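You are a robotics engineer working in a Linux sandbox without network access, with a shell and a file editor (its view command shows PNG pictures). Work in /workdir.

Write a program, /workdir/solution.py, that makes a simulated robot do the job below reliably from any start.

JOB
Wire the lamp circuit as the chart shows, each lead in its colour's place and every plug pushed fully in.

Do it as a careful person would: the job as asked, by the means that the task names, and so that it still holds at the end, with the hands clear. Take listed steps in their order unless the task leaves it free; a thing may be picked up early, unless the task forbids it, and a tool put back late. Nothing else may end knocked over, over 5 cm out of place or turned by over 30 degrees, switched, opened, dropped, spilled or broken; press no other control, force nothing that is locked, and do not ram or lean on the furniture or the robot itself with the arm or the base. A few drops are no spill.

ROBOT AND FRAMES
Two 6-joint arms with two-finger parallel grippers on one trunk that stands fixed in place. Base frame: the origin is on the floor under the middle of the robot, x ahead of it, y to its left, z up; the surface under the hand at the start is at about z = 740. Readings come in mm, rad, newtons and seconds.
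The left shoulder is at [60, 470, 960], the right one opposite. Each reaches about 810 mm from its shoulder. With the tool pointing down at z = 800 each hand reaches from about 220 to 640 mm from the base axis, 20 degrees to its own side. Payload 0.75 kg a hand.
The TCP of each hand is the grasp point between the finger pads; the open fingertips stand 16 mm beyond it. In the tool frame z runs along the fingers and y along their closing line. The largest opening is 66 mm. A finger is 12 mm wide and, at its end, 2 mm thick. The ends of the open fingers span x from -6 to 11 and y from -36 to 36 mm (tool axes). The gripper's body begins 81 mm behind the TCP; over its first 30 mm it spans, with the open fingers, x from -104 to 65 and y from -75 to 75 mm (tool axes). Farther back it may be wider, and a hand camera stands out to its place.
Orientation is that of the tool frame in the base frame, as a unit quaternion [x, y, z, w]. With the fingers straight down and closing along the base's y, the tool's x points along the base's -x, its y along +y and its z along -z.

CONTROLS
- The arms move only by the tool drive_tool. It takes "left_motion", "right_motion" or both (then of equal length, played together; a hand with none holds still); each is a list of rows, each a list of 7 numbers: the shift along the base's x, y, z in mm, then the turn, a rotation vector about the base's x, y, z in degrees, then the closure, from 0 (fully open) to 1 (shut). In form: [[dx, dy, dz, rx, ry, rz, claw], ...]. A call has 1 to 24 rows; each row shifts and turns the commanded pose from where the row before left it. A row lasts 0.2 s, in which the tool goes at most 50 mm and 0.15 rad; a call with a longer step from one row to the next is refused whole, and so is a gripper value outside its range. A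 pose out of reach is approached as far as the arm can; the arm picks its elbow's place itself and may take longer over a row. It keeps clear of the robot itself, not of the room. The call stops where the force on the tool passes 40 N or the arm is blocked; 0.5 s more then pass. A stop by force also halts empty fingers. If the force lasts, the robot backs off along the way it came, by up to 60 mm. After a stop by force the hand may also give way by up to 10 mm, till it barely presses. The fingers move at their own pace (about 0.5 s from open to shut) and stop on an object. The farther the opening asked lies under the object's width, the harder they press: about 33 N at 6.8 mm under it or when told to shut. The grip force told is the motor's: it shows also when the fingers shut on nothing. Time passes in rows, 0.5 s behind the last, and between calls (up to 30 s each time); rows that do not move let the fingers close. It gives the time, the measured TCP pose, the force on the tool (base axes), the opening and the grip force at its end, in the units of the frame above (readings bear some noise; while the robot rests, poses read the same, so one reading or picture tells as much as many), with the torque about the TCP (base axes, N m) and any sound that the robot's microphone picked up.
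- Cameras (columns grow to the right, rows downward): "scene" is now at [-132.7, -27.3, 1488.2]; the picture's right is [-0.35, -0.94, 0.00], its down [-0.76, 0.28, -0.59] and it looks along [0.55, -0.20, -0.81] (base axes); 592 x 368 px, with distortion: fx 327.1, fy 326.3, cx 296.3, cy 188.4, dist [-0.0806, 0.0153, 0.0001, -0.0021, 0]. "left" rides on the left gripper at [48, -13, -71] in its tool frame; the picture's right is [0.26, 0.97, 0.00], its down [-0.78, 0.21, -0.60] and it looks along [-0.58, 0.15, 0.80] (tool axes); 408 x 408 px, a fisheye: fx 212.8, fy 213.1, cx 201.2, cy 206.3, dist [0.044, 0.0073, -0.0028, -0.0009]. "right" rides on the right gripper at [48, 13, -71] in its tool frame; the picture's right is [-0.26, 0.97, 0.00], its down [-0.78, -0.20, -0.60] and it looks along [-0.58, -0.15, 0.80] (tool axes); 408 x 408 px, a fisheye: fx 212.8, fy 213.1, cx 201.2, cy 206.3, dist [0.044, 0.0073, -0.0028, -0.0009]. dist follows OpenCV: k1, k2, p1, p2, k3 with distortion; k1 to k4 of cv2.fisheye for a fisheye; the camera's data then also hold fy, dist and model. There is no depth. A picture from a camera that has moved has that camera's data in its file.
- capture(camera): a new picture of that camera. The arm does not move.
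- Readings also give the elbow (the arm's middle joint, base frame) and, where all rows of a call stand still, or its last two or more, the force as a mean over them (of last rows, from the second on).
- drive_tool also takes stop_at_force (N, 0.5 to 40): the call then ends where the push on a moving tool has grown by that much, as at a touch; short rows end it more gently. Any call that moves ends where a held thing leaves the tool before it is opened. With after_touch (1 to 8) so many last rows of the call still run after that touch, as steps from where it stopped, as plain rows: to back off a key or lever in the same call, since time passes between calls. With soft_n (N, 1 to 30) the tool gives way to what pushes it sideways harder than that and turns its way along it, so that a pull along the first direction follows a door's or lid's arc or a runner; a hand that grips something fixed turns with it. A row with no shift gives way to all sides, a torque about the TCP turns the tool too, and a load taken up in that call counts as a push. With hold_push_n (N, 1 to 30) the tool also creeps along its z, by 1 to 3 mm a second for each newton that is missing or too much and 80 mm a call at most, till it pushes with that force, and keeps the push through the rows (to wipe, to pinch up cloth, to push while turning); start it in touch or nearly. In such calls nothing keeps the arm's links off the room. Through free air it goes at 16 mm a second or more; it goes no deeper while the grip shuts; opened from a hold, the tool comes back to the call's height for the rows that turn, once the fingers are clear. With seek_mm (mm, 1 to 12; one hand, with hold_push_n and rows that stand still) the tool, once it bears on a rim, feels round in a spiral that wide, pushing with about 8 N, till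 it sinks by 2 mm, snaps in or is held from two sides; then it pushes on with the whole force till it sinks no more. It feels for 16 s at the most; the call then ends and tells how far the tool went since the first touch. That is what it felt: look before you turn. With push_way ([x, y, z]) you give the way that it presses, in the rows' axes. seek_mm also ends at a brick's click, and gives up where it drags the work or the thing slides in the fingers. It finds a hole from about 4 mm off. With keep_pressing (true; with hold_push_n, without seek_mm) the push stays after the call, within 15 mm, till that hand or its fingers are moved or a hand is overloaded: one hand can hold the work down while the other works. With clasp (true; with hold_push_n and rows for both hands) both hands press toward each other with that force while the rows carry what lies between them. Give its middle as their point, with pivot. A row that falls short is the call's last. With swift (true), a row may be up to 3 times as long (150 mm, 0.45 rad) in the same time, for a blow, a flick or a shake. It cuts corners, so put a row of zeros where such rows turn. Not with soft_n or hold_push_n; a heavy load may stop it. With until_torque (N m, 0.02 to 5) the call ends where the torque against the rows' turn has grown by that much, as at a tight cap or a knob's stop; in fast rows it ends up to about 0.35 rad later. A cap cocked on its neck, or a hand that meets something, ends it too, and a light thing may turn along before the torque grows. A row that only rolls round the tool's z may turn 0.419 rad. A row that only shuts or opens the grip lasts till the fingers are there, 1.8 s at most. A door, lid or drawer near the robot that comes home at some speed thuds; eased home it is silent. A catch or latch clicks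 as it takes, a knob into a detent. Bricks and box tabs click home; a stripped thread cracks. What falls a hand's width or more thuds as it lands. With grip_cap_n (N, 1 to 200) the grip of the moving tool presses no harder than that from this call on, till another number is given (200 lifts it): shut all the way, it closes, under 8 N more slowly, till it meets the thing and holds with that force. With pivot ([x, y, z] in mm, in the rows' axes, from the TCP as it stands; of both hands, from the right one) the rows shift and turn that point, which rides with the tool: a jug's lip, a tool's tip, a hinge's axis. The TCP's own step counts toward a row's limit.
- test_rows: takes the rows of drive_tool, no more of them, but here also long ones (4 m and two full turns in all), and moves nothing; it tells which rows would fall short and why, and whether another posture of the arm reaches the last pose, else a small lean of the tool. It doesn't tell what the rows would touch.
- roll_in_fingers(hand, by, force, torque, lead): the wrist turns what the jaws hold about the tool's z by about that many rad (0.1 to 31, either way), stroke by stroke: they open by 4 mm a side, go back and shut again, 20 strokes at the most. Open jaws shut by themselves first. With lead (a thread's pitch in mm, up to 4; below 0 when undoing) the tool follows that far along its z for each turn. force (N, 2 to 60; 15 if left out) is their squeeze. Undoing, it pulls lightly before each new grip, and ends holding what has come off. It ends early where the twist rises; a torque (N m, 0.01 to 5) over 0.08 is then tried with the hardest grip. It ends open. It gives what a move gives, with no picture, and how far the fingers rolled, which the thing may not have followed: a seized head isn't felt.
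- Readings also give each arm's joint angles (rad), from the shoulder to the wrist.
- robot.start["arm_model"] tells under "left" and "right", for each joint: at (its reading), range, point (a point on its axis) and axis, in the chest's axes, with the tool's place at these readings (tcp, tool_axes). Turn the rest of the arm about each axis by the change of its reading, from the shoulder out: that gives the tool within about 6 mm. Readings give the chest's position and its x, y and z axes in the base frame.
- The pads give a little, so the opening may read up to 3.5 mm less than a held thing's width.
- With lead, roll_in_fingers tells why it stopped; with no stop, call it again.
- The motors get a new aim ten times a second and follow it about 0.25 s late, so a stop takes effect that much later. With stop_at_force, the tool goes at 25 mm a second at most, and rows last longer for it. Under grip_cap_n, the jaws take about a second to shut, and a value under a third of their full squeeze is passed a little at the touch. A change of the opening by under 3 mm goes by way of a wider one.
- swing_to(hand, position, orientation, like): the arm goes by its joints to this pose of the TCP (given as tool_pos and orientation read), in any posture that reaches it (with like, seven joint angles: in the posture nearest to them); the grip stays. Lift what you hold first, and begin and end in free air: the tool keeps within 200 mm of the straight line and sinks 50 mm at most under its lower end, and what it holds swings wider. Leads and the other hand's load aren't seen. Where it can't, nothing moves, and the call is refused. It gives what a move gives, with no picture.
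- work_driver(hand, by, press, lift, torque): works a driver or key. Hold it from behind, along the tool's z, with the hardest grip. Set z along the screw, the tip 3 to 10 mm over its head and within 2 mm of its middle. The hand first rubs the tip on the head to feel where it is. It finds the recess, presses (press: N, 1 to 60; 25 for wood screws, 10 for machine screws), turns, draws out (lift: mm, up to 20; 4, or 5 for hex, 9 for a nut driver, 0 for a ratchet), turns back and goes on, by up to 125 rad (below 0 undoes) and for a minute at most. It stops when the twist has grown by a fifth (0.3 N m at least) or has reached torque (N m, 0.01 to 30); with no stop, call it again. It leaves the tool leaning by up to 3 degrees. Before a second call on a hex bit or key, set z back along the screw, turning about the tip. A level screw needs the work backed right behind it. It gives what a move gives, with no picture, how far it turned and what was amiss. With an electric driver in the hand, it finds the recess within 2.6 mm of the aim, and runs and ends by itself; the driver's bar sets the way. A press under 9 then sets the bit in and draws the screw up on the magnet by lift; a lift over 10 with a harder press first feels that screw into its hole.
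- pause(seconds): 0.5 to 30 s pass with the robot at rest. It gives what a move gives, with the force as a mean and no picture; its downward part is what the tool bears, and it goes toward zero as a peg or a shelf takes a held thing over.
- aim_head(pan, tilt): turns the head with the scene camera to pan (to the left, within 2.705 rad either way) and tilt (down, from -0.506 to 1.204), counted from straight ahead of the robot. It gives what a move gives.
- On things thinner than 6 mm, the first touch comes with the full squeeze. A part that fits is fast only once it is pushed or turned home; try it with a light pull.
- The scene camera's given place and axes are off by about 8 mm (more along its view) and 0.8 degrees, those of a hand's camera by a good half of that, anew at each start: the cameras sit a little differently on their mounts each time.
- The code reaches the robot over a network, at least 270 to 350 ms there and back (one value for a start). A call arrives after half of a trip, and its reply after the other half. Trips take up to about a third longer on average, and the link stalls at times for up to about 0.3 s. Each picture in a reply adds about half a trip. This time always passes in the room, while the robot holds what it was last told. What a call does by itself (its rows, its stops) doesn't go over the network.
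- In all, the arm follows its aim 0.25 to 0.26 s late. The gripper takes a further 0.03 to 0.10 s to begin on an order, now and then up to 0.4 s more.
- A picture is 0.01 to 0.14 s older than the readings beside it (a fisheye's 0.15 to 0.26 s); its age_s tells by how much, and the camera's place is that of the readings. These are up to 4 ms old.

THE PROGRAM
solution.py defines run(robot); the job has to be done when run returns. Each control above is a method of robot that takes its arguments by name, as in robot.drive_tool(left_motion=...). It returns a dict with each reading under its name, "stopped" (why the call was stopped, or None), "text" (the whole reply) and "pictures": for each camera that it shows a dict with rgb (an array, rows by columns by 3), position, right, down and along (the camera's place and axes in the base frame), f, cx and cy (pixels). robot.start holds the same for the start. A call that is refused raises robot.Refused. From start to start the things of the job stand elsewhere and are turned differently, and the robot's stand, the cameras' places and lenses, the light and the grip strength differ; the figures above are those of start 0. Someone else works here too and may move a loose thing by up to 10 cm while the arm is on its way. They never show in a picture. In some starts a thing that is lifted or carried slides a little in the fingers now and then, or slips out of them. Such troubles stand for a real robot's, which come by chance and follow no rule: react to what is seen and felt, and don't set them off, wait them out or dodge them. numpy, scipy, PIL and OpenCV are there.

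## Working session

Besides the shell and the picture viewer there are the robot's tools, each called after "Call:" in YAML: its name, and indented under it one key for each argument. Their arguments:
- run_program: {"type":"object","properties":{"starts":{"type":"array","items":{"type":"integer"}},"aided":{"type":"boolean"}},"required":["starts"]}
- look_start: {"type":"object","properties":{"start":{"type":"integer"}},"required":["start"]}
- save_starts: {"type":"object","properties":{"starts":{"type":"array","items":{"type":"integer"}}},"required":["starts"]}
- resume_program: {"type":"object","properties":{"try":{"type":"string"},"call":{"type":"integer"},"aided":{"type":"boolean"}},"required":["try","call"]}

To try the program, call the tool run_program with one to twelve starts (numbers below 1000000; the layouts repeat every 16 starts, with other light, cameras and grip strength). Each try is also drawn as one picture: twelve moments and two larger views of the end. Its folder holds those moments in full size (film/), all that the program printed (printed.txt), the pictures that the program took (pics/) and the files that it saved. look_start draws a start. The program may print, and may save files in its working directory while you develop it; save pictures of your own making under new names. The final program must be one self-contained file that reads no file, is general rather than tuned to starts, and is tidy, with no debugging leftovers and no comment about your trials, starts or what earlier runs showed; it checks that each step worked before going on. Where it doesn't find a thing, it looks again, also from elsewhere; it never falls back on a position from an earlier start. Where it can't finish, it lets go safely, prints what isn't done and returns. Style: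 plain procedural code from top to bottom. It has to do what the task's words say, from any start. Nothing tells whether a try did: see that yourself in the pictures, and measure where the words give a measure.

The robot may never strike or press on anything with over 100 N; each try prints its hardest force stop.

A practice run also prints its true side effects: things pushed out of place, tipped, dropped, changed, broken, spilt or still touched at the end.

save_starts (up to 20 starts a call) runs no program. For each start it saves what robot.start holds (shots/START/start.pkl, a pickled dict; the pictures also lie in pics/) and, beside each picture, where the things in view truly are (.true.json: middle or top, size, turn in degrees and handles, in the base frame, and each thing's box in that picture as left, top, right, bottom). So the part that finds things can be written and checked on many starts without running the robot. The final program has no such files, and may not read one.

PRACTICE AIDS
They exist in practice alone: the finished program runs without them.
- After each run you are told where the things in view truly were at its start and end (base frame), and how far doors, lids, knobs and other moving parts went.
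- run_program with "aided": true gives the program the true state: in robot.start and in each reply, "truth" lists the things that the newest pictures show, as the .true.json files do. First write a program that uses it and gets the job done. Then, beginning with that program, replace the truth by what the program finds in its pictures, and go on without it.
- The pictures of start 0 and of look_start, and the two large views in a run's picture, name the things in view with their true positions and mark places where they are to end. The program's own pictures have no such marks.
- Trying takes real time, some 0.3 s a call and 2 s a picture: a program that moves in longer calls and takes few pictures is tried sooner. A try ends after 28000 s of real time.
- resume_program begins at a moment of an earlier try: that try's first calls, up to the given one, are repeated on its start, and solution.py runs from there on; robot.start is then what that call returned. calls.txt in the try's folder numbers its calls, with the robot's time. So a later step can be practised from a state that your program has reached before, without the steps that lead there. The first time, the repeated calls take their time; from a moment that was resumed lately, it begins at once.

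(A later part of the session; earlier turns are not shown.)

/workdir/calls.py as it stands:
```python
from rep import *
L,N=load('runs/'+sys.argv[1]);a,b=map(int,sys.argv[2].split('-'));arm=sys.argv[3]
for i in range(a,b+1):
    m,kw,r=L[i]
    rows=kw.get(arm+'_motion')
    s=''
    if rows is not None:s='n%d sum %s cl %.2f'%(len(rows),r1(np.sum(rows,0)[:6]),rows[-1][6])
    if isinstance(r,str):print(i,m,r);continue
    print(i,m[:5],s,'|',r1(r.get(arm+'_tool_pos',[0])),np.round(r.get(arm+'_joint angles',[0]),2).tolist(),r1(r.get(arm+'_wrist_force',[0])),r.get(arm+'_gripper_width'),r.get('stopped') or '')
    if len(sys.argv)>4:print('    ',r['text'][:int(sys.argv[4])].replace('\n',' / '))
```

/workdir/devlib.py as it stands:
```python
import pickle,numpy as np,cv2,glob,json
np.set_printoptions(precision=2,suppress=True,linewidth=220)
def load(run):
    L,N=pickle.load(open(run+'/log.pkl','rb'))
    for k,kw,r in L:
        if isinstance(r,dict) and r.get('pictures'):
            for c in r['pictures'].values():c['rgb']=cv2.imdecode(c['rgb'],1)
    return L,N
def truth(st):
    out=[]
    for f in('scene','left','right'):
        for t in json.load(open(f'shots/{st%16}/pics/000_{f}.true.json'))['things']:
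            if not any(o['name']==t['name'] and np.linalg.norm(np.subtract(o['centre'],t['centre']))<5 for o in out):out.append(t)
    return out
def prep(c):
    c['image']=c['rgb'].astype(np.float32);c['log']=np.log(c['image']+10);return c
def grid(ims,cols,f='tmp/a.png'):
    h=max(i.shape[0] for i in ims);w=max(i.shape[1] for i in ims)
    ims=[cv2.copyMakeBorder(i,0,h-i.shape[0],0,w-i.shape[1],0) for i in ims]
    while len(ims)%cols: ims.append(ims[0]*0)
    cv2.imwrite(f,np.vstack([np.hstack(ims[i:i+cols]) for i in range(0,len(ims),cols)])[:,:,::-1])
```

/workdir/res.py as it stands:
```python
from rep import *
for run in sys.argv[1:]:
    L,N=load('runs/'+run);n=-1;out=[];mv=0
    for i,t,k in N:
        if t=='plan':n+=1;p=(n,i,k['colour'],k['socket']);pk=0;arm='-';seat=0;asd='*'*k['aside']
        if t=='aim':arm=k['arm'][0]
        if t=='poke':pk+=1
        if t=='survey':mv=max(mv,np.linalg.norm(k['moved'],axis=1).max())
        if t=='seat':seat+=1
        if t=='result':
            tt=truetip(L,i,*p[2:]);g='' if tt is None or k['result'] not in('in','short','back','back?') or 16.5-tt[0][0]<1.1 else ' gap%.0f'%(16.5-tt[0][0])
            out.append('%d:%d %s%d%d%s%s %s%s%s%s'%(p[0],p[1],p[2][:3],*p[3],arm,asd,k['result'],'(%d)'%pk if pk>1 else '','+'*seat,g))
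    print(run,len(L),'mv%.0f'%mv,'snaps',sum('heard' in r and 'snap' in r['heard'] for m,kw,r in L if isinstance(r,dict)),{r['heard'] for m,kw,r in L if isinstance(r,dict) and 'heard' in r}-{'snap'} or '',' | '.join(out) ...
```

Call:
run_program:
  starts: [107,105,111,110,103,100,102,96,104,99,97,109]

```text
start 107: the program ran to its end; ended at 632 s after 440 calls; force stops 0; side effects: none; picture: runs/017_start107/film.png
truly, at the start (base frame, mm): red test lead middle [288.0, 239.0, 743.0]; red banana plug middle [360.0, 323.0, 746.0], turned -87.0 degrees; red banana plug middle [368.0, 163.0, 746.0], turned -87.0 degrees; yellow test lead middle [239.0, 261.0, 742.0]; yellow banana plug middle [360.0, 378.0, 746.0], turned -95.0 degrees; yellow banana plug middle [339.0, 125.0, 746.0], turned -95.0 degrees; blue test lead middle [237.0, 4.0, 743.0]; blue banana plug middle [314.0, 78.0, 746.0], turned -94.0 degrees; blue banana plug middle [314.0, -81.0, 746.0], turned -94.0 degrees; black test lead middle [255.0, -78.0, 743.0]; black banana plug middle [382.0, 34.0, 746.0], turned -97.0 degrees; black banana plug middle [350.0, -219.0, 746.0], turned -97.0 degrees; ammeter middle [499.0, -4.0, 802.0], turned -89.0 degrees; lamp box middle [496.0, -154.0, 800.0], turned -96.0 degrees; battery supply middle [490.0, 161.0, 795.0], turned -87.0 degrees; switch box middle [489.0, 302.0, 780.0], turned -86.0 degrees
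truly, at the end (base frame, mm): red test lead middle [344.0, 235.0, 770.0]; red banana plug middle [427.0, 285.0, 782.0], turned -90.0 degrees; red banana plug middle [428.0, 187.0, 782.0], turned -90.0 degrees; yellow test lead middle [331.0, 176.0, 756.0]; yellow banana plug middle [428.0, 329.0, 782.0], turned -90.0 degrees; yellow banana plug middle [428.0, 20.0, 782.0], turned -90.0 degrees; blue test lead middle [345.0, -72.0, 766.0]; blue banana plug middle [428.0, -28.0, 782.0], turned -90.0 degrees; blue banana plug middle [426.0, -128.0, 782.0], turned -94.0 degrees; black test lead middle [332.0, -21.0, 758.0]; black banana plug middle [428.0, 139.0, 782.0], turned -90.0 degrees; black banana plug middle [423.0, -172.0, 782.0], turned -94.0 degrees; red t-shirt middle [506.0, -469.0, 774.0]; switch box middle [501.0, 307.0, 780.0], turned -90.0 degrees; battery supply middle [501.0, 163.0, 795.0], turned -90.0 degrees; lamp box middle [497.0, -155.0, 800.0], turned -94.0 degrees
cpu 83

start 105: the program ran to its end; ended at 633 s after 430 calls; force stops 0; side effects: none; picture: runs/017_start105/film.png
truly, at the start (base frame, mm): red test lead middle [289.0, 265.0, 743.0]; red banana plug middle [339.0, 364.0, 746.0], turned -73.0 degrees; red banana plug middle [386.0, 211.0, 746.0], turned -73.0 degrees; yellow test lead middle [215.0, 277.0, 742.0]; yellow banana plug middle [321.0, 409.0, 746.0], turned -88.0 degrees; yellow banana plug middle [332.0, 155.0, 746.0], turned -87.0 degrees; blue test lead middle [212.0, -14.0, 743.0]; blue banana plug middle [283.0, 71.0, 746.0], turned -86.0 degrees; blue banana plug middle [294.0, -89.0, 746.0], turned -86.0 degrees; black test lead middle [215.0, -1.0, 742.0]; black banana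 plug middle [334.0, 118.0, 746.0], turned -94.0 degrees; black banana plug middle [317.0, -135.0, 746.0], turned -94.0 degrees; ammeter middle [493.0, 51.0, 802.0], turned -92.0 degrees; lamp box middle [495.0, -90.0, 800.0], turned -95.0 degrees; switch box middle [500.0, 347.0, 780.0], turned -90.0 degrees; battery supply middle [500.0, 205.0, 795.0], turned -90.0 degrees
truly, at the end (base frame, mm): red test lead middle [344.0, 276.0, 771.0]; red banana plug middle [428.0, 325.0, 782.0], turned -90.0 degrees; red banana plug middle [427.0, 229.0, 782.0], turned -90.0 degrees; yellow test lead middle [326.0, 223.0, 757.0]; yellow banana plug middle [428.0, 369.0, 782.0], turned -90.0 degrees; yellow banana plug middle [428.0, 77.0, 782.0], turned -91.0 degrees; blue test lead middle [343.0, -13.0, 771.0]; blue banana plug middle [428.0, 29.0, 782.0], turned -91.0 degrees; blue banana plug middle [426.0, -63.0, 782.0], turned -94.0 degrees; black test lead middle [324.0, 39.0, 755.0]; black banana plug middle [427.0, 181.0, 782.0], turned -90.0 degrees; black banana plug middle [423.0, -107.0, 782.0], turned -94.0 degrees; switch box middle [501.0, 347.0, 780.0], turned -90.0 degrees; red t-shirt middle [506.0, -419.0, 774.0]; battery supply middle [500.0, 205.0, 795.0], turned -90.0 degrees
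cpu 89

start 111: the program ran to its end; ended at 558 s after 388 calls; force stops 0; side effects: none; picture: runs/017_start111/film.png
truly, at the start (base frame, mm): red test lead middle [257.0, 80.0, 743.0]; red banana plug middle [356.0, 129.0, 746.0], turned -110.0 degrees; red banana plug middle [302.0, -22.0, 746.0], turned -110.0 degrees; yellow test lead middle [222.0, 82.0, 742.0]; yellow banana plug middle [357.0, 184.0, 746.0], turned -101.0 degrees; yellow banana plug middle [306.0, -65.0, 746.0], turned -101.0 degrees; blue test lead middle [280.0, -242.0, 743.0]; blue banana plug middle [361.0, -167.0, 746.0], turned -94.0 degrees; blue banana plug middle [351.0, -327.0, 746.0], turned -94.0 degrees; black test lead middle [210.0, -236.0, 742.0]; black banana plug middle [334.0, -121.0, 746.0], turned -96.0 degrees; black banana plug middle [307.0, -374.0, 746.0], turned -96.0 degrees; battery supply middle [500.0, 5.0, 795.0], turned -90.0 degrees; switch box middle [500.0, 147.0, 780.0], turned -90.0 degrees; ammeter middle [493.0, -148.0, 802.0], turned -96.0 degrees; lamp box middle [494.0, -299.0, 800.0], turned -96.0 degrees
truly, at the end (base frame, mm): red test lead middle [344.0, 76.0, 771.0]; red banana plug middle [428.0, 125.0, 782.0], turned -90.0 degrees; red banana plug middle [427.0, 29.0, 782.0], turned -90.0 degrees; yellow test lead middle [325.0, 27.0, 755.0]; yellow banana plug middle [428.0, 169.0, 782.0], turned -90.0 degrees; yellow banana plug middle [424.0, -123.0, 782.0], turned -93.0 degrees; blue test lead middle [340.0, -209.0, 775.0]; blue banana plug middle [420.0, -171.0, 782.0], turned -93.0 degrees; blue banana plug middle [424.0, -269.0, 782.0], turned -96.0 degrees; black test lead middle [324.0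, -162.0, 757.0]; black banana plug middle [427.0, -19.0, 782.0], turned -90.0 degrees; black banana plug middle [421.0, -313.0, 782.0], turned -96.0 degrees; lamp box middle [495.0, -299.0, 800.0], turned -96.0 degrees; red t-shirt middle [506.0, -619.0, 774.0]; ammeter middle [496.0, -151.0, 802.0], turned -93.0 degrees; switch box middle [501.0, 147.0, 780.0], turned -90.0 degrees
cpu 85

start 110: the program ran to its end; ended at 582 s after 380 calls; force stops 0; side effects: none; picture: runs/017_start110/film.png
truly, at the start (base frame, mm): red test lead middle [318.0, 22.0, 745.0]; red banana plug middle [325.0, 124.0, 746.0], turned -54.0 degrees; red banana plug middle [429.0, 22.0, 746.0], turned -45.0 degrees; yellow test lead middle [323.0, 97.0, 742.0]; yellow banana plug middle [436.0, 221.0, 746.0], turned -91.0 degrees; yellow banana plug middle [430.0, -33.0, 746.0], turned -91.0 degrees; blue test lead middle [312.0, -244.0, 743.0]; blue banana plug middle [382.0, -162.0, 746.0], turned -85.0 degrees; blue banana plug middle [396.0, -321.0, 746.0], turned -85.0 degrees; black test lead middle [250.0, -161.0, 742.0]; black banana plug middle [400.0, -84.0, 746.0], turned -112.0 degrees; black banana plug middle [306.0, -320.0, 746.0], turned -112.0 degrees; ammeter middle [546.0, -147.0, 802.0], turned -88.0 degrees; battery supply middle [550.0, 5.0, 795.0], turned -90.0 degrees; lamp box middle [550.0, -292.0, 800.0], turned -90.0 degrees; switch box middle [550.0, 147.0, 780.0], turned -90.0 degrees
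truly, at the end (base frame, mm): red test lead middle [394.0, 77.0, 771.0]; red banana plug middle [478.0, 125.0, 782.0], turned -90.0 degrees; red banana plug middle [477.0, 29.0, 782.0], turned -90.0 degrees; yellow test lead middle [377.0, 25.0, 757.0]; yellow banana plug middle [478.0, 169.0, 782.0], turned -90.0 degrees; yellow banana plug middle [478.0, -121.0, 782.0], turned -90.0 degrees; blue test lead middle [394.0, -213.0, 771.0]; blue banana plug middle [478.0, -169.0, 782.0], turned -90.0 degrees; blue banana plug middle [477.0, -270.0, 782.0], turned -90.0 degrees; black test lead middle [378.0, -167.0, 756.0]; black banana plug middle [477.0, -19.0, 782.0], turned -90.0 degrees; black banana plug middle [478.0, -314.0, 782.0], turned -90.0 degrees; lamp box middle [551.0, -292.0, 800.0], turned -90.0 degrees; red t-shirt middle [556.0, -619.0, 774.0]; ammeter middle [550.0, -145.0, 802.0], turned -90.0 degrees; switch box middle [551.0, 147.0, 780.0], turned -90.0 degrees
cpu 79

start 103: the program ran to its end; ended at 540 s after 346 calls; force stops 0; side effects: none; picture: runs/017_start103/film.png
truly, at the start (base frame, mm): red test lead middle [303.0, 95.0, 743.0]; red banana plug middle [382.0, 173.0, 746.0], turned -92.0 degrees; red banana plug middle [378.0, 13.0, 746.0], turned -92.0 degrees; yellow test lead middle [270.0, 102.0, 742.0]; yellow banana plug middle [386.0, 225.0, 746.0], turned -92.0 degrees; yellow banana plug middle [377.0, -29.0, 746.0], turned -92.0 degrees; blue test lead middle [207.0, -214.0, 745.0]; blue banana plug middle [283.0, -132.0, 746.0], turned -88.0 degrees; blue banana plug middle [284.0, -292.0, 746.0], turned -88.0 degrees; black test lead middle [252.0, -201.0, 742.0]; black banana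 plug middle [365.0, -76.0, 746.0], turned -91.0 degrees; black banana plug middle [360.0, -330.0, 746.0], turned -91.0 degrees; ammeter middle [500.0, -150.0, 802.0], turned -90.0 degrees; battery supply middle [500.0, 5.0, 795.0], turned -90.0 degrees; switch box middle [487.0, 150.0, 780.0], turned -90.0 degrees; lamp box middle [500.0, -292.0, 800.0], turned -90.0 degrees
truly, at the end (base frame, mm): red test lead middle [344.0, 78.0, 771.0]; red banana plug middle [427.0, 129.0, 782.0], turned -91.0 degrees; red banana plug middle [428.0, 29.0, 782.0], turned -90.0 degrees; yellow test lead middle [320.0, 29.0, 785.0]; yellow banana plug middle [427.0, 173.0, 782.0], turned -91.0 degrees; yellow banana plug middle [428.0, -126.0, 782.0], turned -90.0 degrees; blue test lead middle [344.0, -221.0, 771.0]; blue banana plug middle [427.0, -174.0, 782.0], turned -90.0 degrees; blue banana plug middle [428.0, -270.0, 782.0], turned -90.0 degrees; black test lead middle [329.0, -166.0, 756.0]; black banana plug middle [428.0, -19.0, 782.0], turned -90.0 degrees; black banana plug middle [428.0, -314.0, 782.0], turned -90.0 degrees; lamp box middle [501.0, -292.0, 800.0], turned -90.0 degrees; red t-shirt middle [506.0, -619.0, 774.0]; ammeter middle [500.0, -150.0, 802.0], turned -90.0 degrees; switch box middle [500.0, 150.0, 780.0], turned -91.0 degrees
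cpu 76

start 100: the program ran to its end; ended at 925 s after 605 calls; force stops 0; side effects: none; picture: runs/017_start100/film.png
truly, at the start (base frame, mm): red test lead middle [311.0, 146.0, 743.0]; red banana plug middle [395.0, 217.0, 746.0], turned -96.0 degrees; red banana plug middle [378.0, 58.0, 746.0], turned -96.0 degrees; yellow test lead middle [278.0, 136.0, 742.0]; yellow banana plug middle [380.0, 270.0, 746.0], turned -86.0 degrees; yellow banana plug middle [398.0, 16.0, 746.0], turned -86.0 degrees; blue test lead middle [301.0, -168.0, 743.0]; blue banana plug middle [354.0, -71.0, 746.0], turned -75.0 degrees; blue banana plug middle [396.0, -225.0, 746.0], turned -75.0 degrees; black test lead middle [234.0, -164.0, 742.0]; black banana plug middle [336.0, -29.0, 746.0], turned -86.0 degrees; black banana plug middle [353.0, -283.0, 746.0], turned -86.0 degrees; ammeter middle [548.0, -103.0, 802.0], turned -89.0 degrees; lamp box middle [550.0, -242.0, 800.0], turned -90.0 degrees; battery supply middle [548.0, 53.0, 795.0], turned -92.0 degrees; switch box middle [543.0, 197.0, 780.0], turned -92.0 degrees
truly, at the end (base frame, mm): red test lead middle [394.0, 128.0, 767.0]; red banana plug middle [477.0, 176.0, 782.0], turned -90.0 degrees; red banana plug middle [476.0, 79.0, 782.0], turned -91.0 degrees; yellow test lead middle [404.0, 129.0, 777.0]; yellow banana plug middle [478.0, 220.0, 782.0], turned -90.0 degrees; yellow banana plug middle [471.0, -47.0, 782.0], turned -104.0 degrees; blue test lead middle [390.0, -150.0, 774.0]; blue banana plug middle [459.0, -93.0, 782.0], turned -105.0 degrees; blue banana plug middle [478.0, -220.0, 782.0], turned -90.0 degrees; black test lead middle [378.0,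 -115.0, 756.0]; black banana plug middle [475.0, 31.0, 782.0], turned -92.0 degrees; black banana plug middle [478.0, -264.0, 782.0], turned -90.0 degrees; red t-shirt middle [556.0, -569.0, 774.0]; lamp box middle [551.0, -242.0, 800.0], turned -90.0 degrees; switch box middle [551.0, 198.0, 780.0], turned -90.0 degrees
Not done: no plug is fully in the left socket of the ammeter.
Not done: no plug is fully in the right socket of the ammeter.
cpu 137

start 102: the program ran to its end; ended at 714 s after 413 calls; force stops 15, the hardest at 66 N; side effects: none; picture: runs/017_start102/film.png
truly, at the start (base frame, mm): red test lead middle [381.0, 89.0, 743.0]; red banana plug middle [410.0, 196.0, 746.0], turned -61.0 degrees; red banana plug middle [487.0, 56.0, 746.0], turned -61.0 degrees; yellow test lead middle [338.0, 141.0, 742.0]; yellow banana plug middle [472.0, 243.0, 746.0], turned -101.0 degrees; yellow banana plug middle [422.0, -6.0, 746.0], turned -101.0 degrees; blue test lead middle [360.0, -170.0, 743.0]; blue banana plug middle [465.0, -133.0, 746.0], turned -117.0 degrees; blue banana plug middle [392.0, -276.0, 746.0], turned -117.0 degrees; black test lead middle [337.0, -220.0, 742.0]; black banana plug middle [422.0, -74.0, 746.0], turned -79.0 degrees; black banana plug middle [470.0, -324.0, 746.0], turned -79.0 degrees; ammeter middle [591.0, -94.0, 802.0], turned -90.0 degrees; battery supply middle [600.0, 55.0, 795.0], turned -90.0 degrees; switch box middle [593.0, 194.0, 780.0], turned -84.0 degrees; lamp box middle [596.0, -242.0, 800.0], turned -89.0 degrees
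truly, at the end (base frame, mm): red test lead middle [444.0, 129.0, 771.0]; red banana plug middle [528.0, 178.0, 782.0], turned -90.0 degrees; red banana plug middle [527.0, 79.0, 782.0], turned -90.0 degrees; yellow test lead middle [392.0, 90.0, 751.0]; yellow banana plug middle [528.0, 222.0, 782.0], turned -89.0 degrees; yellow banana plug middle [462.0, -68.0, 746.0], turned -103.0 degrees; blue test lead middle [439.0, -174.0, 771.0]; blue banana plug middle [520.0, -120.0, 782.0], turned -89.0 degrees; blue banana plug middle [524.0, -225.0, 782.0], turned -87.0 degrees; black test lead middle [364.0, -181.0, 751.0]; black banana plug middle [423.0, -81.0, 746.0], turned -99.0 degrees; black banana plug middle [527.0, -269.0, 782.0], turned -87.0 degrees; red t-shirt middle [606.0, -569.0, 774.0]
Not done: no plug is fully in the right socket of the supply.
Not done: no plug is fully in the left socket of the ammeter.
cpu 108

start 96: the program ran to its end; ended at 882 s after 554 calls; force stops 1, the hardest at 40 N; side effects: none; picture: runs/017_start96/film.png
truly, at the start (base frame, mm): red test lead middle [275.0, 137.0, 743.0]; red banana plug middle [364.0, 204.0, 746.0], turned -99.0 degrees; red banana plug middle [338.0, 46.0, 746.0], turned -99.0 degrees; yellow test lead middle [247.0, 108.0, 742.0]; yellow banana plug middle [356.0, 237.0, 746.0], turned -89.0 degrees; yellow banana plug middle [360.0, -17.0, 746.0], turned -89.0 degrees; blue test lead middle [277.0, -165.0, 743.0]; blue banana plug middle [374.0, -111.0, 746.0], turned -107.0 degrees; blue banana plug middle [326.0, -264.0, 746.0], turned -107.0 degrees; black test lead middle [266.0, -192.0, 742.0]; black banana plug middle [381.0, -68.0, 746.0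], turned -92.0 degrees; black banana plug middle [373.0, -322.0, 746.0], turned -92.0 degrees; ammeter middle [500.0, -100.0, 802.0], turned -90.0 degrees; lamp box middle [500.0, -242.0, 800.0], turned -90.0 degrees; battery supply middle [493.0, 55.0, 795.0], turned -92.0 degrees; switch box middle [500.0, 197.0, 780.0], turned -90.0 degrees
truly, at the end (base frame, mm): red test lead middle [344.0, 125.0, 772.0]; red banana plug middle [428.0, 175.0, 782.0], turned -90.0 degrees; red banana plug middle [428.0, 78.0, 782.0], turned -89.0 degrees; yellow test lead middle [328.0, 73.0, 755.0]; yellow banana plug middle [428.0, 219.0, 782.0], turned -90.0 degrees; yellow banana plug middle [428.0, -76.0, 782.0], turned -91.0 degrees; blue test lead middle [344.0, -171.0, 771.0]; blue banana plug middle [428.0, -124.0, 782.0], turned -90.0 degrees; blue banana plug middle [428.0, -220.0, 782.0], turned -89.0 degrees; black test lead middle [328.0, -116.0, 756.0]; black banana plug middle [428.0, 30.0, 782.0], turned -90.0 degrees; black banana plug middle [428.0, -264.0, 782.0], turned -90.0 degrees; red t-shirt middle [506.0, -569.0, 774.0]; lamp box middle [501.0, -242.0, 800.0], turned -90.0 degrees; switch box middle [501.0, 197.0, 780.0], turned -90.0 degrees; ammeter middle [501.0, -100.0, 802.0], turned -90.0 degrees
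Not done: no plug is fully in the right socket of the supply.
cpu 90

start 104: the program ran to its end; ended at 561 s after 363 calls; force stops 0; side effects: none; picture: runs/017_start104/film.png
truly, at the start (base frame, mm): red test lead middle [351.0, 202.0, 743.0]; red banana plug middle [412.0, 295.0, 746.0], turned -79.0 degrees; red banana plug middle [442.0, 138.0, 746.0], turned -79.0 degrees; yellow test lead middle [327.0, 188.0, 742.0]; yellow banana plug middle [410.0, 335.0, 746.0], turned -78.0 degrees; yellow banana plug middle [462.0, 86.0, 746.0], turned -78.0 degrees; blue test lead middle [368.0, -74.0, 743.0]; blue banana plug middle [455.0, -5.0, 746.0], turned -97.0 degrees; blue banana plug middle [434.0, -163.0, 746.0], turned -97.0 degrees; black test lead middle [314.0, -99.0, 742.0]; black banana plug middle [413.0, 37.0, 746.0], turned -85.0 degrees; black banana plug middle [436.0, -216.0, 746.0], turned -85.0 degrees; battery supply middle [600.0, 155.0, 795.0], turned -90.0 degrees; switch box middle [596.0, 297.0, 780.0], turned -85.0 degrees; ammeter middle [588.0, 0.0, 802.0], turned -91.0 degrees; lamp box middle [600.0, -142.0, 800.0], turned -90.0 degrees
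truly, at the end (base frame, mm): red test lead middle [444.0, 230.0, 770.0]; red banana plug middle [527.0, 280.0, 782.0], turned -90.0 degrees; red banana plug middle [527.0, 179.0, 782.0], turned -90.0 degrees; yellow test lead middle [427.0, 179.0, 755.0]; yellow banana plug middle [528.0, 324.0, 782.0], turned -90.0 degrees; yellow banana plug middle [526.0, 29.0, 782.0], turned -92.0 degrees; blue test lead middle [443.0, -68.0, 771.0]; blue banana plug middle [524.0, -19.0, 782.0], turned -93.0 degrees; blue banana plug middle [528.0, -120.0, 782.0], turned -89.0 degrees; black test lead middle [428.0, -15.0, 757.0]; black banana plug middle [527.0, 131.0, 782.0], turned -90.0 degrees; black banana plug middle [528.0, -164.0, 782.0], turned -90.0 degrees; red t-shirt middle [606.0, -469.0, 774.0]; switch box middle [601.0, 302.0, 780.0], turned -90.0 degrees
cpu 71

start 99: the program ran to its end; ended at 557 s after 361 calls; force stops 1, the hardest at 40 N; side effects: none; picture: runs/017_start99/film.png
truly, at the start (base frame, mm): red test lead middle [278.0, 92.0, 743.0]; red banana plug middle [367.0, 158.0, 746.0], turned -100.0 degrees; red banana plug middle [340.0, 0.0, 746.0], turned -100.0 degrees; yellow test lead middle [253.0, 68.0, 742.0]; yellow banana plug middle [348.0, 207.0, 746.0], turned -83.0 degrees; yellow banana plug middle [378.0, -45.0, 746.0], turned -83.0 degrees; blue test lead middle [288.0, -233.0, 743.0]; blue banana plug middle [367.0, -155.0, 746.0], turned -91.0 degrees; blue banana plug middle [363.0, -315.0, 746.0], turned -91.0 degrees; black test lead middle [261.0, -259.0, 742.0]; black banana plug middle [362.0, -123.0, 746.0], turned -86.0 degrees; black banana plug middle [381.0, -377.0, 746.0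], turned -86.0 degrees; lamp box middle [500.0, -292.0, 800.0], turned -90.0 degrees; ammeter middle [493.0, -151.0, 802.0], turned -94.0 degrees; battery supply middle [500.0, 5.0, 795.0], turned -90.0 degrees; switch box middle [496.0, 155.0, 780.0], turned -92.0 degrees
truly, at the end (base frame, mm): red test lead middle [343.0, 83.0, 771.0]; red banana plug middle [425.0, 136.0, 782.0], turned -93.0 degrees; red banana plug middle [427.0, 29.0, 782.0], turned -90.0 degrees; yellow test lead middle [333.0, 28.0, 755.0]; yellow banana plug middle [427.0, 180.0, 782.0], turned -92.0 degrees; yellow banana plug middle [428.0, -132.0, 782.0], turned -91.0 degrees; blue test lead middle [344.0, -224.0, 771.0]; blue banana plug middle [428.0, -180.0, 782.0], turned -91.0 degrees; blue banana plug middle [428.0, -270.0, 782.0], turned -90.0 degrees; black test lead middle [329.0, -167.0, 756.0]; black banana plug middle [427.0, -19.0, 782.0], turned -90.0 degrees; black banana plug middle [428.0, -314.0, 782.0], turned -90.0 degrees; lamp box middle [501.0, -292.0, 800.0], turned -90.0 degrees; red t-shirt middle [506.0, -619.0, 774.0]; ammeter middle [501.0, -156.0, 802.0], turned -90.0 degrees; switch box middle [499.0, 155.0, 780.0], turned -92.0 degrees
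cpu 70

start 97: the program ran to its end; ended at 809 s after 536 calls; force stops 0; side effects: none; picture: runs/017_start97/film.png
truly, at the start (base frame, mm): red test lead middle [305.0, 253.0, 743.0]; red banana plug middle [402.0, 307.0, 746.0], turned -107.0 degrees; red banana plug middle [354.0, 154.0, 746.0], turned -107.0 degrees; yellow test lead middle [270.0, 242.0, 742.0]; yellow banana plug middle [392.0, 357.0, 746.0], turned -95.0 degrees; yellow banana plug middle [368.0, 104.0, 746.0], turned -95.0 degrees; blue test lead middle [306.0, -104.0, 743.0]; blue banana plug middle [368.0, -12.0, 746.0], turned -80.0 degrees; blue banana plug middle [395.0, -170.0, 746.0], turned -80.0 degrees; black test lead middle [277.0, -22.0, 742.0]; black banana plug middle [435.0, 37.0, 746.0], turned -119.0 degrees; black banana plug middle [313.0, -186.0, 746.0], turned -119.0 degrees; ammeter middle [545.0, 4.0, 802.0], turned -91.0 degrees; lamp box middle [548.0, -141.0, 800.0], turned -93.0 degrees; battery supply middle [550.0, 155.0, 795.0], turned -90.0 degrees; switch box middle [544.0, 303.0, 780.0], turned -85.0 degrees
truly, at the end (base frame, mm): red test lead middle [395.0, 233.0, 771.0]; red banana plug middle [478.0, 286.0, 782.0], turned -90.0 degrees; red banana plug middle [477.0, 179.0, 782.0], turned -90.0 degrees; yellow test lead middle [379.0, 179.0, 756.0]; yellow banana plug middle [477.0, 330.0, 782.0], turned -90.0 degrees; yellow banana plug middle [478.0, 29.0, 782.0], turned -90.0 degrees; blue test lead middle [394.0, -69.0, 772.0]; blue banana plug middle [478.0, -19.0, 782.0], turned -90.0 degrees; blue banana plug middle [478.0, -121.0, 782.0], turned -90.0 degrees; black test lead middle [380.0, -17.0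, 755.0]; black banana plug middle [477.0, 131.0, 782.0], turned -90.0 degrees; black banana plug middle [478.0, -164.0, 782.0], turned -90.0 degrees; red t-shirt middle [556.0, -469.0, 774.0]; switch box middle [550.0, 308.0, 780.0], turned -90.0 degrees; battery supply middle [550.0, 155.0, 795.0], turned -90.0 degrees
cpu 138

start 109: the program ran to its end; ended at 528 s after 343 calls; force stops 0; side effects: none; picture: runs/017_start109/film.png
truly, at the start (base frame, mm): red test lead middle [266.0, 144.0, 743.0]; red banana plug middle [371.0, 181.0, 746.0], turned -117.0 degrees; red banana plug middle [298.0, 38.0, 746.0], turned -117.0 degrees; yellow test lead middle [229.0, 120.0, 742.0]; yellow banana plug middle [337.0, 249.0, 746.0], turned -89.0 degrees; yellow banana plug middle [342.0, -5.0, 746.0], turned -89.0 degrees; blue test lead middle [294.0, -186.0, 743.0]; blue banana plug middle [353.0, -93.0, 746.0], turned -79.0 degrees; blue banana plug middle [385.0, -249.0, 746.0], turned -79.0 degrees; black test lead middle [263.0, -148.0, 742.0]; black banana plug middle [394.0, -41.0, 746.0], turned -100.0 degrees; black banana plug middle [350.0, -292.0, 746.0], turned -100.0 degrees; ammeter middle [500.0, -100.0, 802.0], turned -90.0 degrees; lamp box middle [500.0, -242.0, 800.0], turned -90.0 degrees; battery supply middle [500.0, 55.0, 795.0], turned -90.0 degrees; switch box middle [486.0, 192.0, 780.0], turned -92.0 degrees
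truly, at the end (base frame, mm): red test lead middle [339.0, 127.0, 771.0]; red banana plug middle [417.0, 175.0, 782.0], turned -94.0 degrees; red banana plug middle [428.0, 79.0, 782.0], turned -90.0 degrees; yellow test lead middle [324.0, 74.0, 756.0]; yellow banana plug middle [419.0, 219.0, 782.0], turned -93.0 degrees; yellow banana plug middle [428.0, -76.0, 782.0], turned -90.0 degrees; blue test lead middle [344.0, -171.0, 772.0]; blue banana plug middle [428.0, -124.0, 782.0], turned -90.0 degrees; blue banana plug middle [428.0, -220.0, 782.0], turned -90.0 degrees; black test lead middle [329.0, -120.0, 755.0]; black banana plug middle [427.0, 31.0, 782.0], turned -90.0 degrees; black banana plug middle [428.0, -264.0, 782.0], turned -90.0 degrees; red t-shirt middle [506.0, -569.0, 774.0]; lamp box middle [501.0, -242.0, 800.0], turned -90.0 degrees; switch box middle [490.0, 192.0, 780.0], turned -94.0 degrees
cpu 69
```

```bash
cd /workdir; python3 res.py $(cd runs; ls -d 017_*)
```

```text
017_start100 606 mv18 snaps 8  0:36 red01l in | 1:75 red10l in | 2:110 blu21r missed | 3:133 blu30r in | 4:168 yel00l in(2)+ | 5:235 bla31r in | 6:270 blu21r in(2) | 7:326 yel20r in(5) | 8:449 bla11l in(3)+ | 9:530 yel20r no way | 10:535 yel20r* no way | 11:540 blu21r* no way | 12:545 blu21r no way | 13:550 yel20r no way | 14:555 yel20r no way | 15:560 blu21r no way | 16:565 blu21r* no way | 17:570 blu21r no way | 18:577 yel20r* no way | 19:582 yel20r no way | 20:587 yel20r no way | 21:592 blu21r no way | 22:597 blu21r* no way | 23:602 yel20r* no way
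017_start102 414 mv9 snaps 6  0:36 red01l in | 1:72 red10l in | 2:111 blu21r in | 3:147 blu30r in | 4:182 yel00l in+ | 5:229 bla31r in | 6:267 yel20r* moved | 7:288 bla11r no grip | 8:309 yel20r no way | 9:316 bla11r no way | 10:321 bla11r* no way | 11:328 yel20r no way | 12:335 bla11r no way | 13:345 bla11r no way | 14:354 yel20r* no way | 15:359 yel20r no way | 16:364 yel20r no way | 17:371 yel20r* no way | 18:377 yel20r no way | 19:382 yel20r no way | 20:387 yel20r* no way | 21:392 bla11l* no way | 22:399 bla11l no way | 23:406 bla11r no way
017_start103 347 mv15 snaps 8  0:36 red01l in | 1:70 red10l in(2) | 2:126 blu21r in | 3:161 blu30r in | 4:196 yel00l in | 5:240 yel20r in | 6:276 bla11r in | 7:311 bla31r in
017_start104 364 mv14 snaps 8  0:36 red01l in | 1:70 red10l in | 2:104 blu21r in | 3:146 blu30r in | 4:187 yel00l in | 5:224 bla11l in | 6:258 yel20l in(2)+ | 7:328 bla31r in
017_start105 431 mv7 snaps 8  0:34 red01l in | 1:69 red10l in | 2:105 blu21l moved | 3:124 blu30r in | 4:159 yel00l short+ | 5:201 yel00l back?+ | 6:211 bla31r in | 7:246 blu21l in | 8:284 yel00l* moved | 9:302 yel00l in | 10:340 yel20l* moved | 11:360 bla11l in | 12:395 yel20l in
017_start107 441 mv8 snaps 8  0:36 red01l in | 1:76 red10l short+++ | 2:139 red10l back+ | 3:155 blu21l in(2) | 4:214 blu30r missed | 5:231 yel00l in | 6:275 blu30r in | 7:310 bla31r in | 8:348 yel20l in(2) | 9:405 bla11l in
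017_start109 344 mv9 snaps 8  0:36 red01l in | 1:73 red10l in(2) | 2:124 blu21r in | 3:160 blu30r in | 4:196 yel00l in | 5:237 bla31r in | 6:272 yel20r in | 7:308 bla11r in
017_start110 381 mv6 snaps 8  0:32 red01l in | 1:67 red10l in | 2:105 blu21r in | 3:141 blu30r in | 4:182 yel00l in(2)+ | 5:246 bla31r in | 6:281 yel20r in(2)+ | 7:343 bla11r in
017_start111 389 mv7 snaps 8  0:36 red01l in | 1:71 red10l in | 2:109 blu21r in | 3:144 blu30r in | 4:179 yel00l in | 5:217 bla31r in | 6:251 yel20r* moved | 7:272 bla11r in(2) | 8:325 yel20r in(2)
017_start96 555 mv8 snaps 7  0:40 red01l in | 1:76 red10l in | 2:111 blu21r in | 3:149 blu30r in | 4:187 yel00l in | 5:222 bla11r short+++ | 6:280 bla11l back?+++ | 7:312 bla11l back?+++ | 8:344 bla11r back?+++ | 9:383 bla11l back?+++ | 10:415 yel20r in(3)+ | 11:518 bla31r in
017_start97 537 mv11 snaps 8  0:36 red01l in | 1:76 red10l moved | 2:97 blu21r short(3)+ | 3:189 blu21l back?+ | 4:200 blu30r in | 5:235 yel00l in | 6:275 bla31r in | 7:313 red10l in | 8:348 blu21l* moved | 9:368 blu21l in | 10:405 yel20l* moved | 11:424 bla11l in(2) | 12:479 yel20l in(2)
017_start99 362 mv4 snaps 8  0:34 red01l in | 1:69 red10l in | 2:105 blu21r in(2) | 3:154 blu30r in+ | 4:201 yel00l in | 5:236 bla31r in | 6:271 yel20r* moved | 7:290 bla11r in | 8:325 yel20r in
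```

```bash
cd /workdir && python3 rep.py 017_start102 6 7 8 9 | cut -c1-170; python3 calls.py 017_start102 288-335 right | cut -c1-230
```

```text
== 6 267 yellow (2, 0) True [419.5, 0.7, 746.0, 0.0]
 aim right ((20, np.float64(36.0)), [379.5, -63.3, 746.0, 0.0])
  look 269 [(2, 0)] [538.0, -68.1] 
 hover [429.2, -3.4, 742.6, 7.1] [0.0, 0.0, 0.0, 0.0]
 aim right ((32, np.float64(36.0)), [469.2, -67.4, 746.0, 0.0])
  look 271 [] [538.0, -68.1] 
 hover [427.7, -2.9, 742.9, 7.4] [0.0, 0.0, 0.0, 0.0]
 way right (32, np.float64(36.0)) [467.7, -66.9, 746.0, 0.0]
 down [1.1, 2.4, 5.0] [1.0, -0.8, 0.4] [0.1, 1.9, 0.4]
 down [0.3, -0.8, 1.3] [1.0, -0.8, 0.3] [0.0, 1.7, 1.4]
  look 274 [] [538.0, -68.1] 
 fit 0.63 [430.2, -2.8, 743.1, 7.5] [0.0, 0.0, 0.0, 0.0]
 down [-1.3, -5.7, -3.6] [0.3, -0.5, 0.0] [-3.0, -6.3, 2.0]
 down [-0.2, -2.1, 1.6] [0.5, -0.6, -0.2] [-6.9, -7.7, 7.0]
  look 277 [] [538.0, -68.1] 
 shut 10.9 [-23.7, 0.0, 29.6]
  lay 280 {'e': [2.01, -3.42, 13.65], 'f': [-1.9, -3.1, -0.2], 'width': 10.9}
  lay 281 {'e': [2.86, 1.31, 8.3], 'f': [-3.0, -5.3, 4.3], 'width': 10.9}
  lay 282 {'e': [1.99, 4.09, 2.0], 'f': [0.1, 0.0, 1.5], 'width': 10.9}
  look 285 [(2, 0), (1, 1)] [538.2, -68.0] 
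  result 285 {'result': 'moved'}
 survey 288 [5.7, 6.5, -0.7, 1.8, 0.7, -1.8, -1.4, -5.4]
== 7 288 black (1, 1) False [421.0, -71.3, 746.0, -10.0]
 aim right ((30, np.float64(35.0)), None)
  look 290 [(1, 1)] [545.8, 34.3] 
 hover [429.6, -74.9, 743.0, -11.0] [0.014999999664723873, 0.04699999839067459, 0.0, 0.0]
 aim right ((20, np.float64(54.0)), [461.6, -2.9, 746.0, 0.0])
  look 292 [] [545.8, 34.3] 
 hover [425.5, -73.8, 743.1, 169.0] [0.008999999612569809, 0.004000000189989805, 0.0, 0.0]
 aim right ((5, np.float64(54.0)), [377.5, -1.8, 746.0, 0.0])
  look 295 [] [545.8, 34.3] 
 hover [423.8, -73.5, 745.9, -11.0] [0.026000000536441803, 0.04100000113248825, 0.0, 0.0]
 way right (32, np.float64(54.0)) [479.8, -1.5, 746.0, 0.0]
 down [-1.3, -4.4, 1.9] [27.0, -7.9, -120.9] [8.2, 10.1, -3.0]
 down [-1.9, 0.1, 11.2] [27.9, -7.3, -121.0] [-6.3, -7.9, 1.9]
  look 300 [] [545.8, 34.3] 
 fit 0.58 [424.4, -76.6, 743.1, -11.8] [0.010999999940395355, 0.028999999165534973, 0.0, 0.0]
 down [-0.6, 4.2, 8.8] [28.6, -7.1, -120.2] [0.1, 0.3, 1.1]
 down [-2.1, 3.5, 9.8] [28.9, -6.9, -120.1] [-0.9, 2.3, 10.4]
  look 303 [] [545.8, 34.3] 
  look 306 [] [545.8, 34.3] 
  result 306 {'result': 'no grip'}
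 survey 309 [1.5, 6.6, -2.9, 1.8, -1.5, -1.8, 6.4, -5.3]
== 8 309 yellow (2, 0) False [353.5, -32.2, 746.0, 160.0]
 aim right ((20, np.float64(36.0)), None)
  look 312 [] [538.2, -68.0] 
 hover None []
  result 312 {'result': 'no way'}
 survey 316 [5.7, 6.6, -0.7, 1.8, 0.7, -1.8, -1.4, -5.3]
== 9 316 black (1, 1) False [424.0, -75.7, 746.0, -10.0]
 aim right ((30, np.float64(35.0)), None)
  look 318 [] [545.8, 34.3] 
 hover None []
  result 318 {'result': 'no way'}
 survey 321 [5.7, 6.6, -0.7, 1.8, 0.7, -1.8, -1.4, -5.3]
288 captu  | [0] [0] [0] None 
289 drive n19 sum [108.3, 387.9, -196.3, -0.8, -33.1, -9.1] cl 0.62 | [403.4, -73.0, 809.5] [1.06, 0.7, 0.0, 1.49, -0.71, 0.9, 1.59] [-3.1, -6.4, 1.5] 25.1 
290 captu  | [0] [0] [0] None 
291 drive n4 sum [-8.1, 2.3, -2.3, 1.7, 10.3, -1.1] cl 0.74 | [391.4, -67.4, 807.8] [1.02, 0.7, 0.0, 1.42, -0.46, 0.95, 1.4] [-3.7, -6.5, 1.5] 17.3 
292 captu  | [0] [0] [0] None 
293 drive n24 sum [52.7, -14.3, 17.9, -23.7, 8.6, 147.0] cl 0.74 | [442.5, -79.5, 824.5] [0.77, 0.83, 0.0, 1.06, 0.07, 1.25, -1.73] [-7.6, -6.2, -0.6] 17.3 
294 drive n7 sum [8.6, -4.7, -23.3, -5.3, 2.3, 31.6] cl 0.74 | [456.9, -84.2, 805.5] [0.77, 0.99, 0.0, 0.82, 0.01, 1.44, -2.26] [0.7, 1.0, 2.6] 17.3 
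295 captu  | [0] [0] [0] None 
296 drive n24 sum [-58.5, 14.4, 32.2, -37.8, 8.2, 144.6] cl 0.74 | [437.0, -78.8, 815.9] [0.89, 1.11, 0.0, 0.59, -0.24, 1.71, -3.05] [8.0, 10.1, -2.6] 17.3 
297 drive n7 sum [-15.9, -0.9, -30.6, -9.0, 2.3, 31.1] cl 0.74 | [435.6, -81.1, 812.0] [0.89, 1.09, 0.0, 0.63, -0.25, 1.69, -3.05] [10.2, 11.5, -2.4] 17.3 
298 drive n5 sum [-43.1, 4.3, -26.1, 0.0, 0.0, 0.0] cl 0.74 | [391.4, -76.9, 788.7] [0.96, 0.99, 0.0, 0.92, -0.23, 1.52, -2.96] [8.2, 10.1, -3.0] 17.3 
299 drive n2 sum [4.3, 2.3, -14.6, 0.0, 0.0, 0.0] cl 0.74 | [394.2, -72.9, 784.9] [0.96, 1.0, 0.0, 0.9, -0.23, 1.51, -2.96] [-6.3, -7.9, 1.9] 17.3 
300 captu  | [0] [0] [0] None 
301 drive n2 sum [4.0, -3.9, -15.4, 0.0, 0.0, 0.0] cl 0.74 | [398.6, -72.2, 773.5] [0.95, 1.02, 0.0, 0.9, -0.23, 1.48, -2.96] [0.1, 0.3, 1.1] 17.3 
302 drive n2 sum [1.7, -3.4, -12.1, 0.0, 0.0, 0.0] cl 0.74 | [398.4, -72.9, 767.5] [0.95, 1.03, 0.0, 0.91, -0.23, 1.45, -2.95] [-0.9, 2.3, 10.4] 17.2 
303 captu  | [0] [0] [0] None 
304 drive n3 sum [0.0, 0.0, 0.0, 0.0, 0.0, 0.0] cl 0.62 | [397.8, -71.8, 766.8] [0.96, 1.03, 0.0, 0.91, -0.24, 1.45, -2.95] [-6.4, -5.2, 10.8] 25.1 
305 drive n19 sum [-23.0, -85.3, 41.2, -23.2, 9.2, 115.7] cl 0.62 | [396.9, -76.6, 767.5] [0.97, 1.0, 0.0, 0.98, -0.28, 1.4, -3.06] [4.0, 8.0, 8.1] 25.2 
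306 captu  | [0] [0] [0] None 
307 drive n24 sum [-191.6, -363.3, 38.9, -66.3, 8.6, 106.6] cl 0.62 | [399.1, -103.6, 801.0] [0.96, 0.88, 0.0, 1.12, -0.35, 1.41, -3.05] [5.6, 8.0, -3.2] 25.2 
308 aim_h  | [398.7, -104.1, 800.9] [0.96, 0.88, 0.0, 1.12, -0.35, 1.41, -3.06] [6.2, 7.9, -3.4] 25.2 
309 captu  | [0] [0] [0] None 
310 drive n24 sum [202.0, 337.1, -4.1, 70.7, -25.7, -133.4] cl 0.62 | [440.9, -25.5, 804.7] [0.94, 1.24, 0.0, 0.33, -0.24, 1.66, -2.72] [0.4, 1.4, -0.6] 25.2 
311 drive n13 sum [-39.4, 6.3, -38.7, 28.9, 8.0, -52.8] cl 0.62 | [401.0, -17.0, 776.5] [0.88, 0.85, 0.0, 1.22, 0.18, 0.89, -1.93] [0.2, 1.2, 3.0] 25.2 
312 captu  | [0] [0] [0] None 
313 drive n24 sum [-182.1, -357.9, 79.1, 11.3, -19.3, -136.8] cl 0.62 | [221.9, -376.6, 856.6] [1.12, -0.07, 0.0, 2.61, -0.66, 1.04, 1.29] [1.5, -0.2, -3.6] 25.2 
314 drive n3 sum [-13.9, -18.6, 5.5, -0.7, -0.7, -11.6] cl 0.62 | [208.3, -392.3, 863.7] [1.11, -0.1, 0.0, 2.61, -0.57, 1.13, 1.39] [-0.9, 0.1, -0.6] 25.2 
315 aim_h  | [208.0, -392.7, 863.8] [1.11, -0.1, 0.0, 2.61, -0.57, 1.13, 1.39] [0.0, 0.5, -1.0] 25.2 
316 captu  | [0] [0] [0] None 
317 drive n20 sum [194.2, 352.0, -43.6, 23.6, -29.0, 23.4] cl 0.62 | [216.0, -393.3, 839.8] [1.23, 0.03, 0.0, 2.7, -0.8, 1.02, 1.67] [2.1, 1.6, 5.3] 25.0 
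318 captu  | [0] [0] [0] None 
319 drive n21 sum [141.1, -296.6, 286.0, -6.4, -0.3, -15.5] cl 0.62 | [215.3, -392.6, 840.1] [1.25, 0.03, 0.0, 2.7, -0.8, 1.02, 1.68] [9.6, 0.4, 3.0] 24.4 
320 aim_h  | [215.2, -392.6, 840.1] [1.25, 0.03, 0.0, 2.7, -0.8, 1.02, 1.68] [10.0, 1.1, 2.8] 24.5 
321 captu  | [0] [0] [0] None 
322 drive n24 sum [3.7, 579.5, -181.1, 40.3, -13.3, 19.5] cl 0.62 | [215.2, -392.6, 840.2] [1.25, 0.03, 0.0, 2.7, -0.8, 1.02, 1.68] [9.8, 0.8, 1.8] 24.7 
323 drive n4 sum [-10.4, 8.9, -75.7, -0.9, 3.3, 3.1] cl 0.62 | [215.2, -392.6, 840.2] [1.25, 0.03, 0.0, 2.7, -0.8, 1.02, 1.68] [10.2, 1.3, 2.6] 24.7 
324 captu  | [0] [0] [0] None 
325 drive n24 sum [175.3, -335.7, 407.9, -10.1, -27.8, -16.8] cl 0.62 | [215.1, -392.6, 840.2] [1.25, 0.03, 0.0, 2.7, -0.8, 1.02, 1.68] [9.3, 1.5, 2.7] 24.7 
326 drive n8 sum [40.3, -218.0, 20.0, -8.0, 6.6, -15.0] cl 0.62 | [215.2, -408.8, 843.3] [1.21, -0.0, 0.0, 2.73, -0.8, 1.03, 1.65] [0.2, 4.1, -4.1] 25.2 
327 aim_h  | [215.1, -409.1, 843.3] [1.21, -0.0, 0.0, 2.73, -0.8, 1.03, 1.65] [0.2, 3.5, -3.3] 25.2 
328 captu  | [0] [0] [0] None 
329 drive n24 sum [-237.1, 599.9, -321.9, 28.9, 12.6, 32.4] cl 0.62 | [213.3, -408.4, 841.3] [1.22, 0.01, 0.0, 2.73, -0.8, 1.03, 1.66] [4.4, -8.1, 9.2] 24.3 
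330 drive n11 sum [93.4, -19.6, -42.3, 23.4, -8.8, -0.7] cl 0.62 | [305.5, -422.0, 798.9] [0.6, 0.12, 0.0, 2.79, -1.86, 0.55, 2.36] [0.5, -0.6, 2.2] 25.1 
331 captu  | [0] [0] [0] None 
332 drive n24 sum [114.3, -575.4, 376.4, -12.9, 18.4, -49.0] cl 0.62 | [444.8, -942.1, 1164.1] [-0.74, 0.73, 0.0, 0.26, -0.48, 1.52, -0.25] [-2.5, 3.0, -1.6] 25.1 
333 drive n2 sum [-14.0, -25.2, -4.1, 0.0, 4.7, -1.8] cl 0.62 | [443.6, -944.1, 1162.3] [-0.74, 0.74, 0.0, 0.26, -0.49, 1.52, -0.25] [-3.1, 3.6, -1.1] 25.1 
334 aim_h  | [443.5, -944.2, 1162.2] [-0.74, 0.75, 0.0, 0.24, -0.49, 1.53, -0.26] [-2.5, 1.9, -1.4] 25.1 
335 captu  | [0] [0] [0] None 
```

View /workdir/runs/017_start102/film.png

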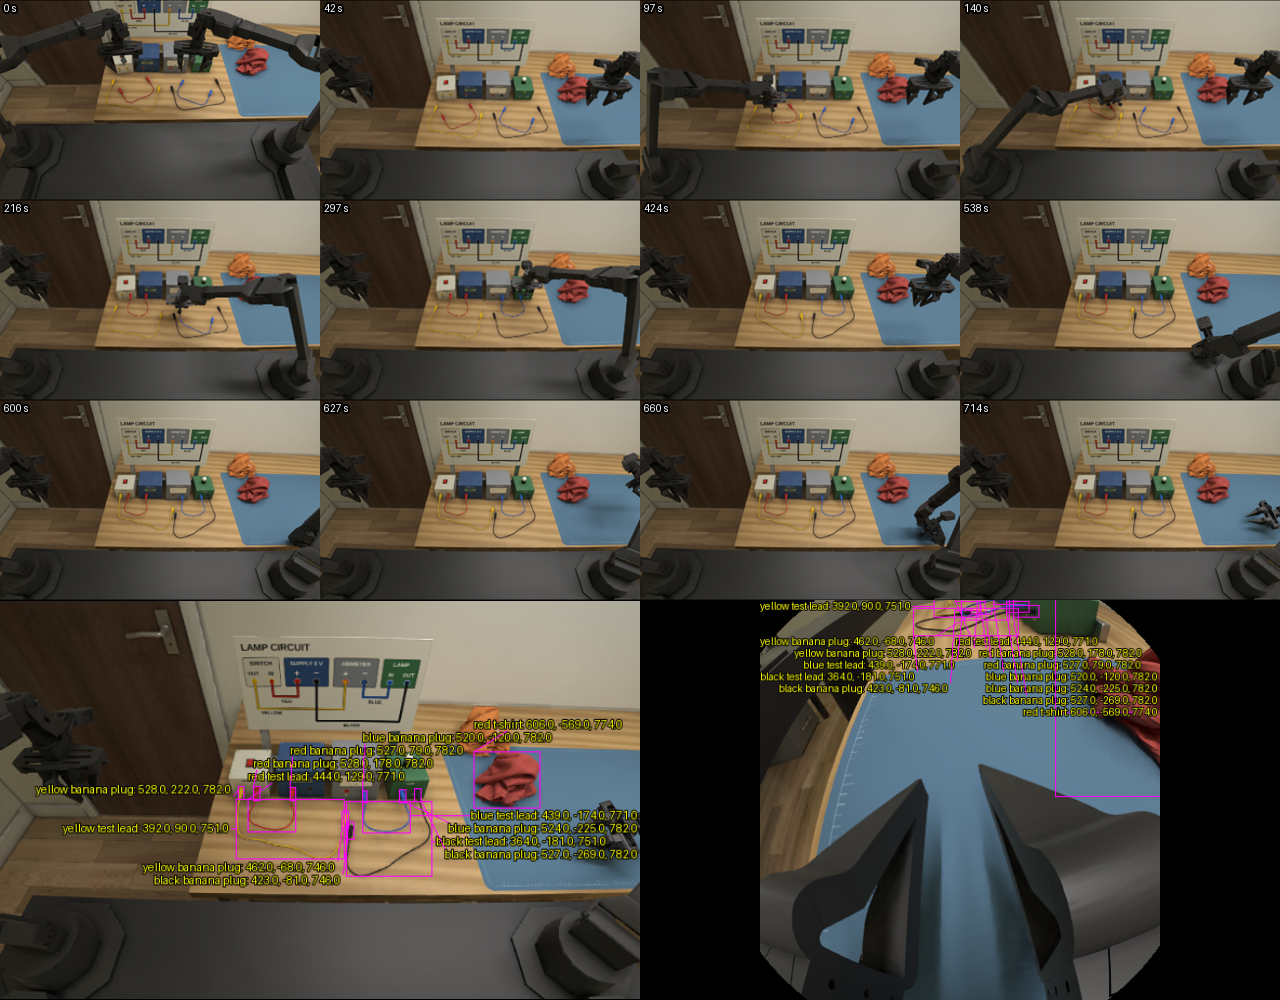

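```bash
cd /workdir && python3 - <<'E'
from rep import *
import re,glob,collections
L,N=load('runs/017_start102')
for i in(296,297,298,305,307,310,311,313,317,319,322,323,325,326,329,330):
    t=L[i][2]['text'];ls=[l for l in t.split('\n') if not re.match(r'(left|right)[_ ]|time_s|chest|head pan',l)]
    print(i,L[i][2]['stopped'],[k for k in L[i][2] if not re.match(r'(left|right)[_ ]|time_s|chest|head pan|text|stopped|pictures',k)],[l[:420] for l in ls])
C=collections.Counter()
for r in glob.glob('runs/01[67]_*'):
    if r.endswith('102'):continue
    L,N=load(r)
    for m,kw,x in L[1:]:
        if isinstance(x,dict):
            for l in x['text'].split('\n'):
                if not re.match(r'(left|right)[_ ]|time_s|chest|head pan',l):C[re.sub(r'[-\d.]+','#',l)[:260]]+=1
for k,v in C.most_common(20):print(v,k)
E
```

```text
296 None [] []
297 None [] []
298 None [] []
305 None [] []
307 None [] []
310 None [] []
311 None [] []
313 None [] []
317 None [] []
319 None [] []
322 None [] []
323 None [] []
325 None [] []
326 None [] []
329 None [] []
330 None [] []
3117 taken
935 stops so far: #, the hardest at # N
182 heard: snap
2 stopped in row # (left hand): the force on the tool passed its limit at # N (the readings are from after the stop); the commanded pose is now the measured one
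2 stopped in row # (right hand): the force on the tool passed its limit at # N (the readings are from after the stop); the commanded pose is now the measured one
1 stopped in row # (right hand): the held thing left the tool; the commanded pose is now the measured one
```

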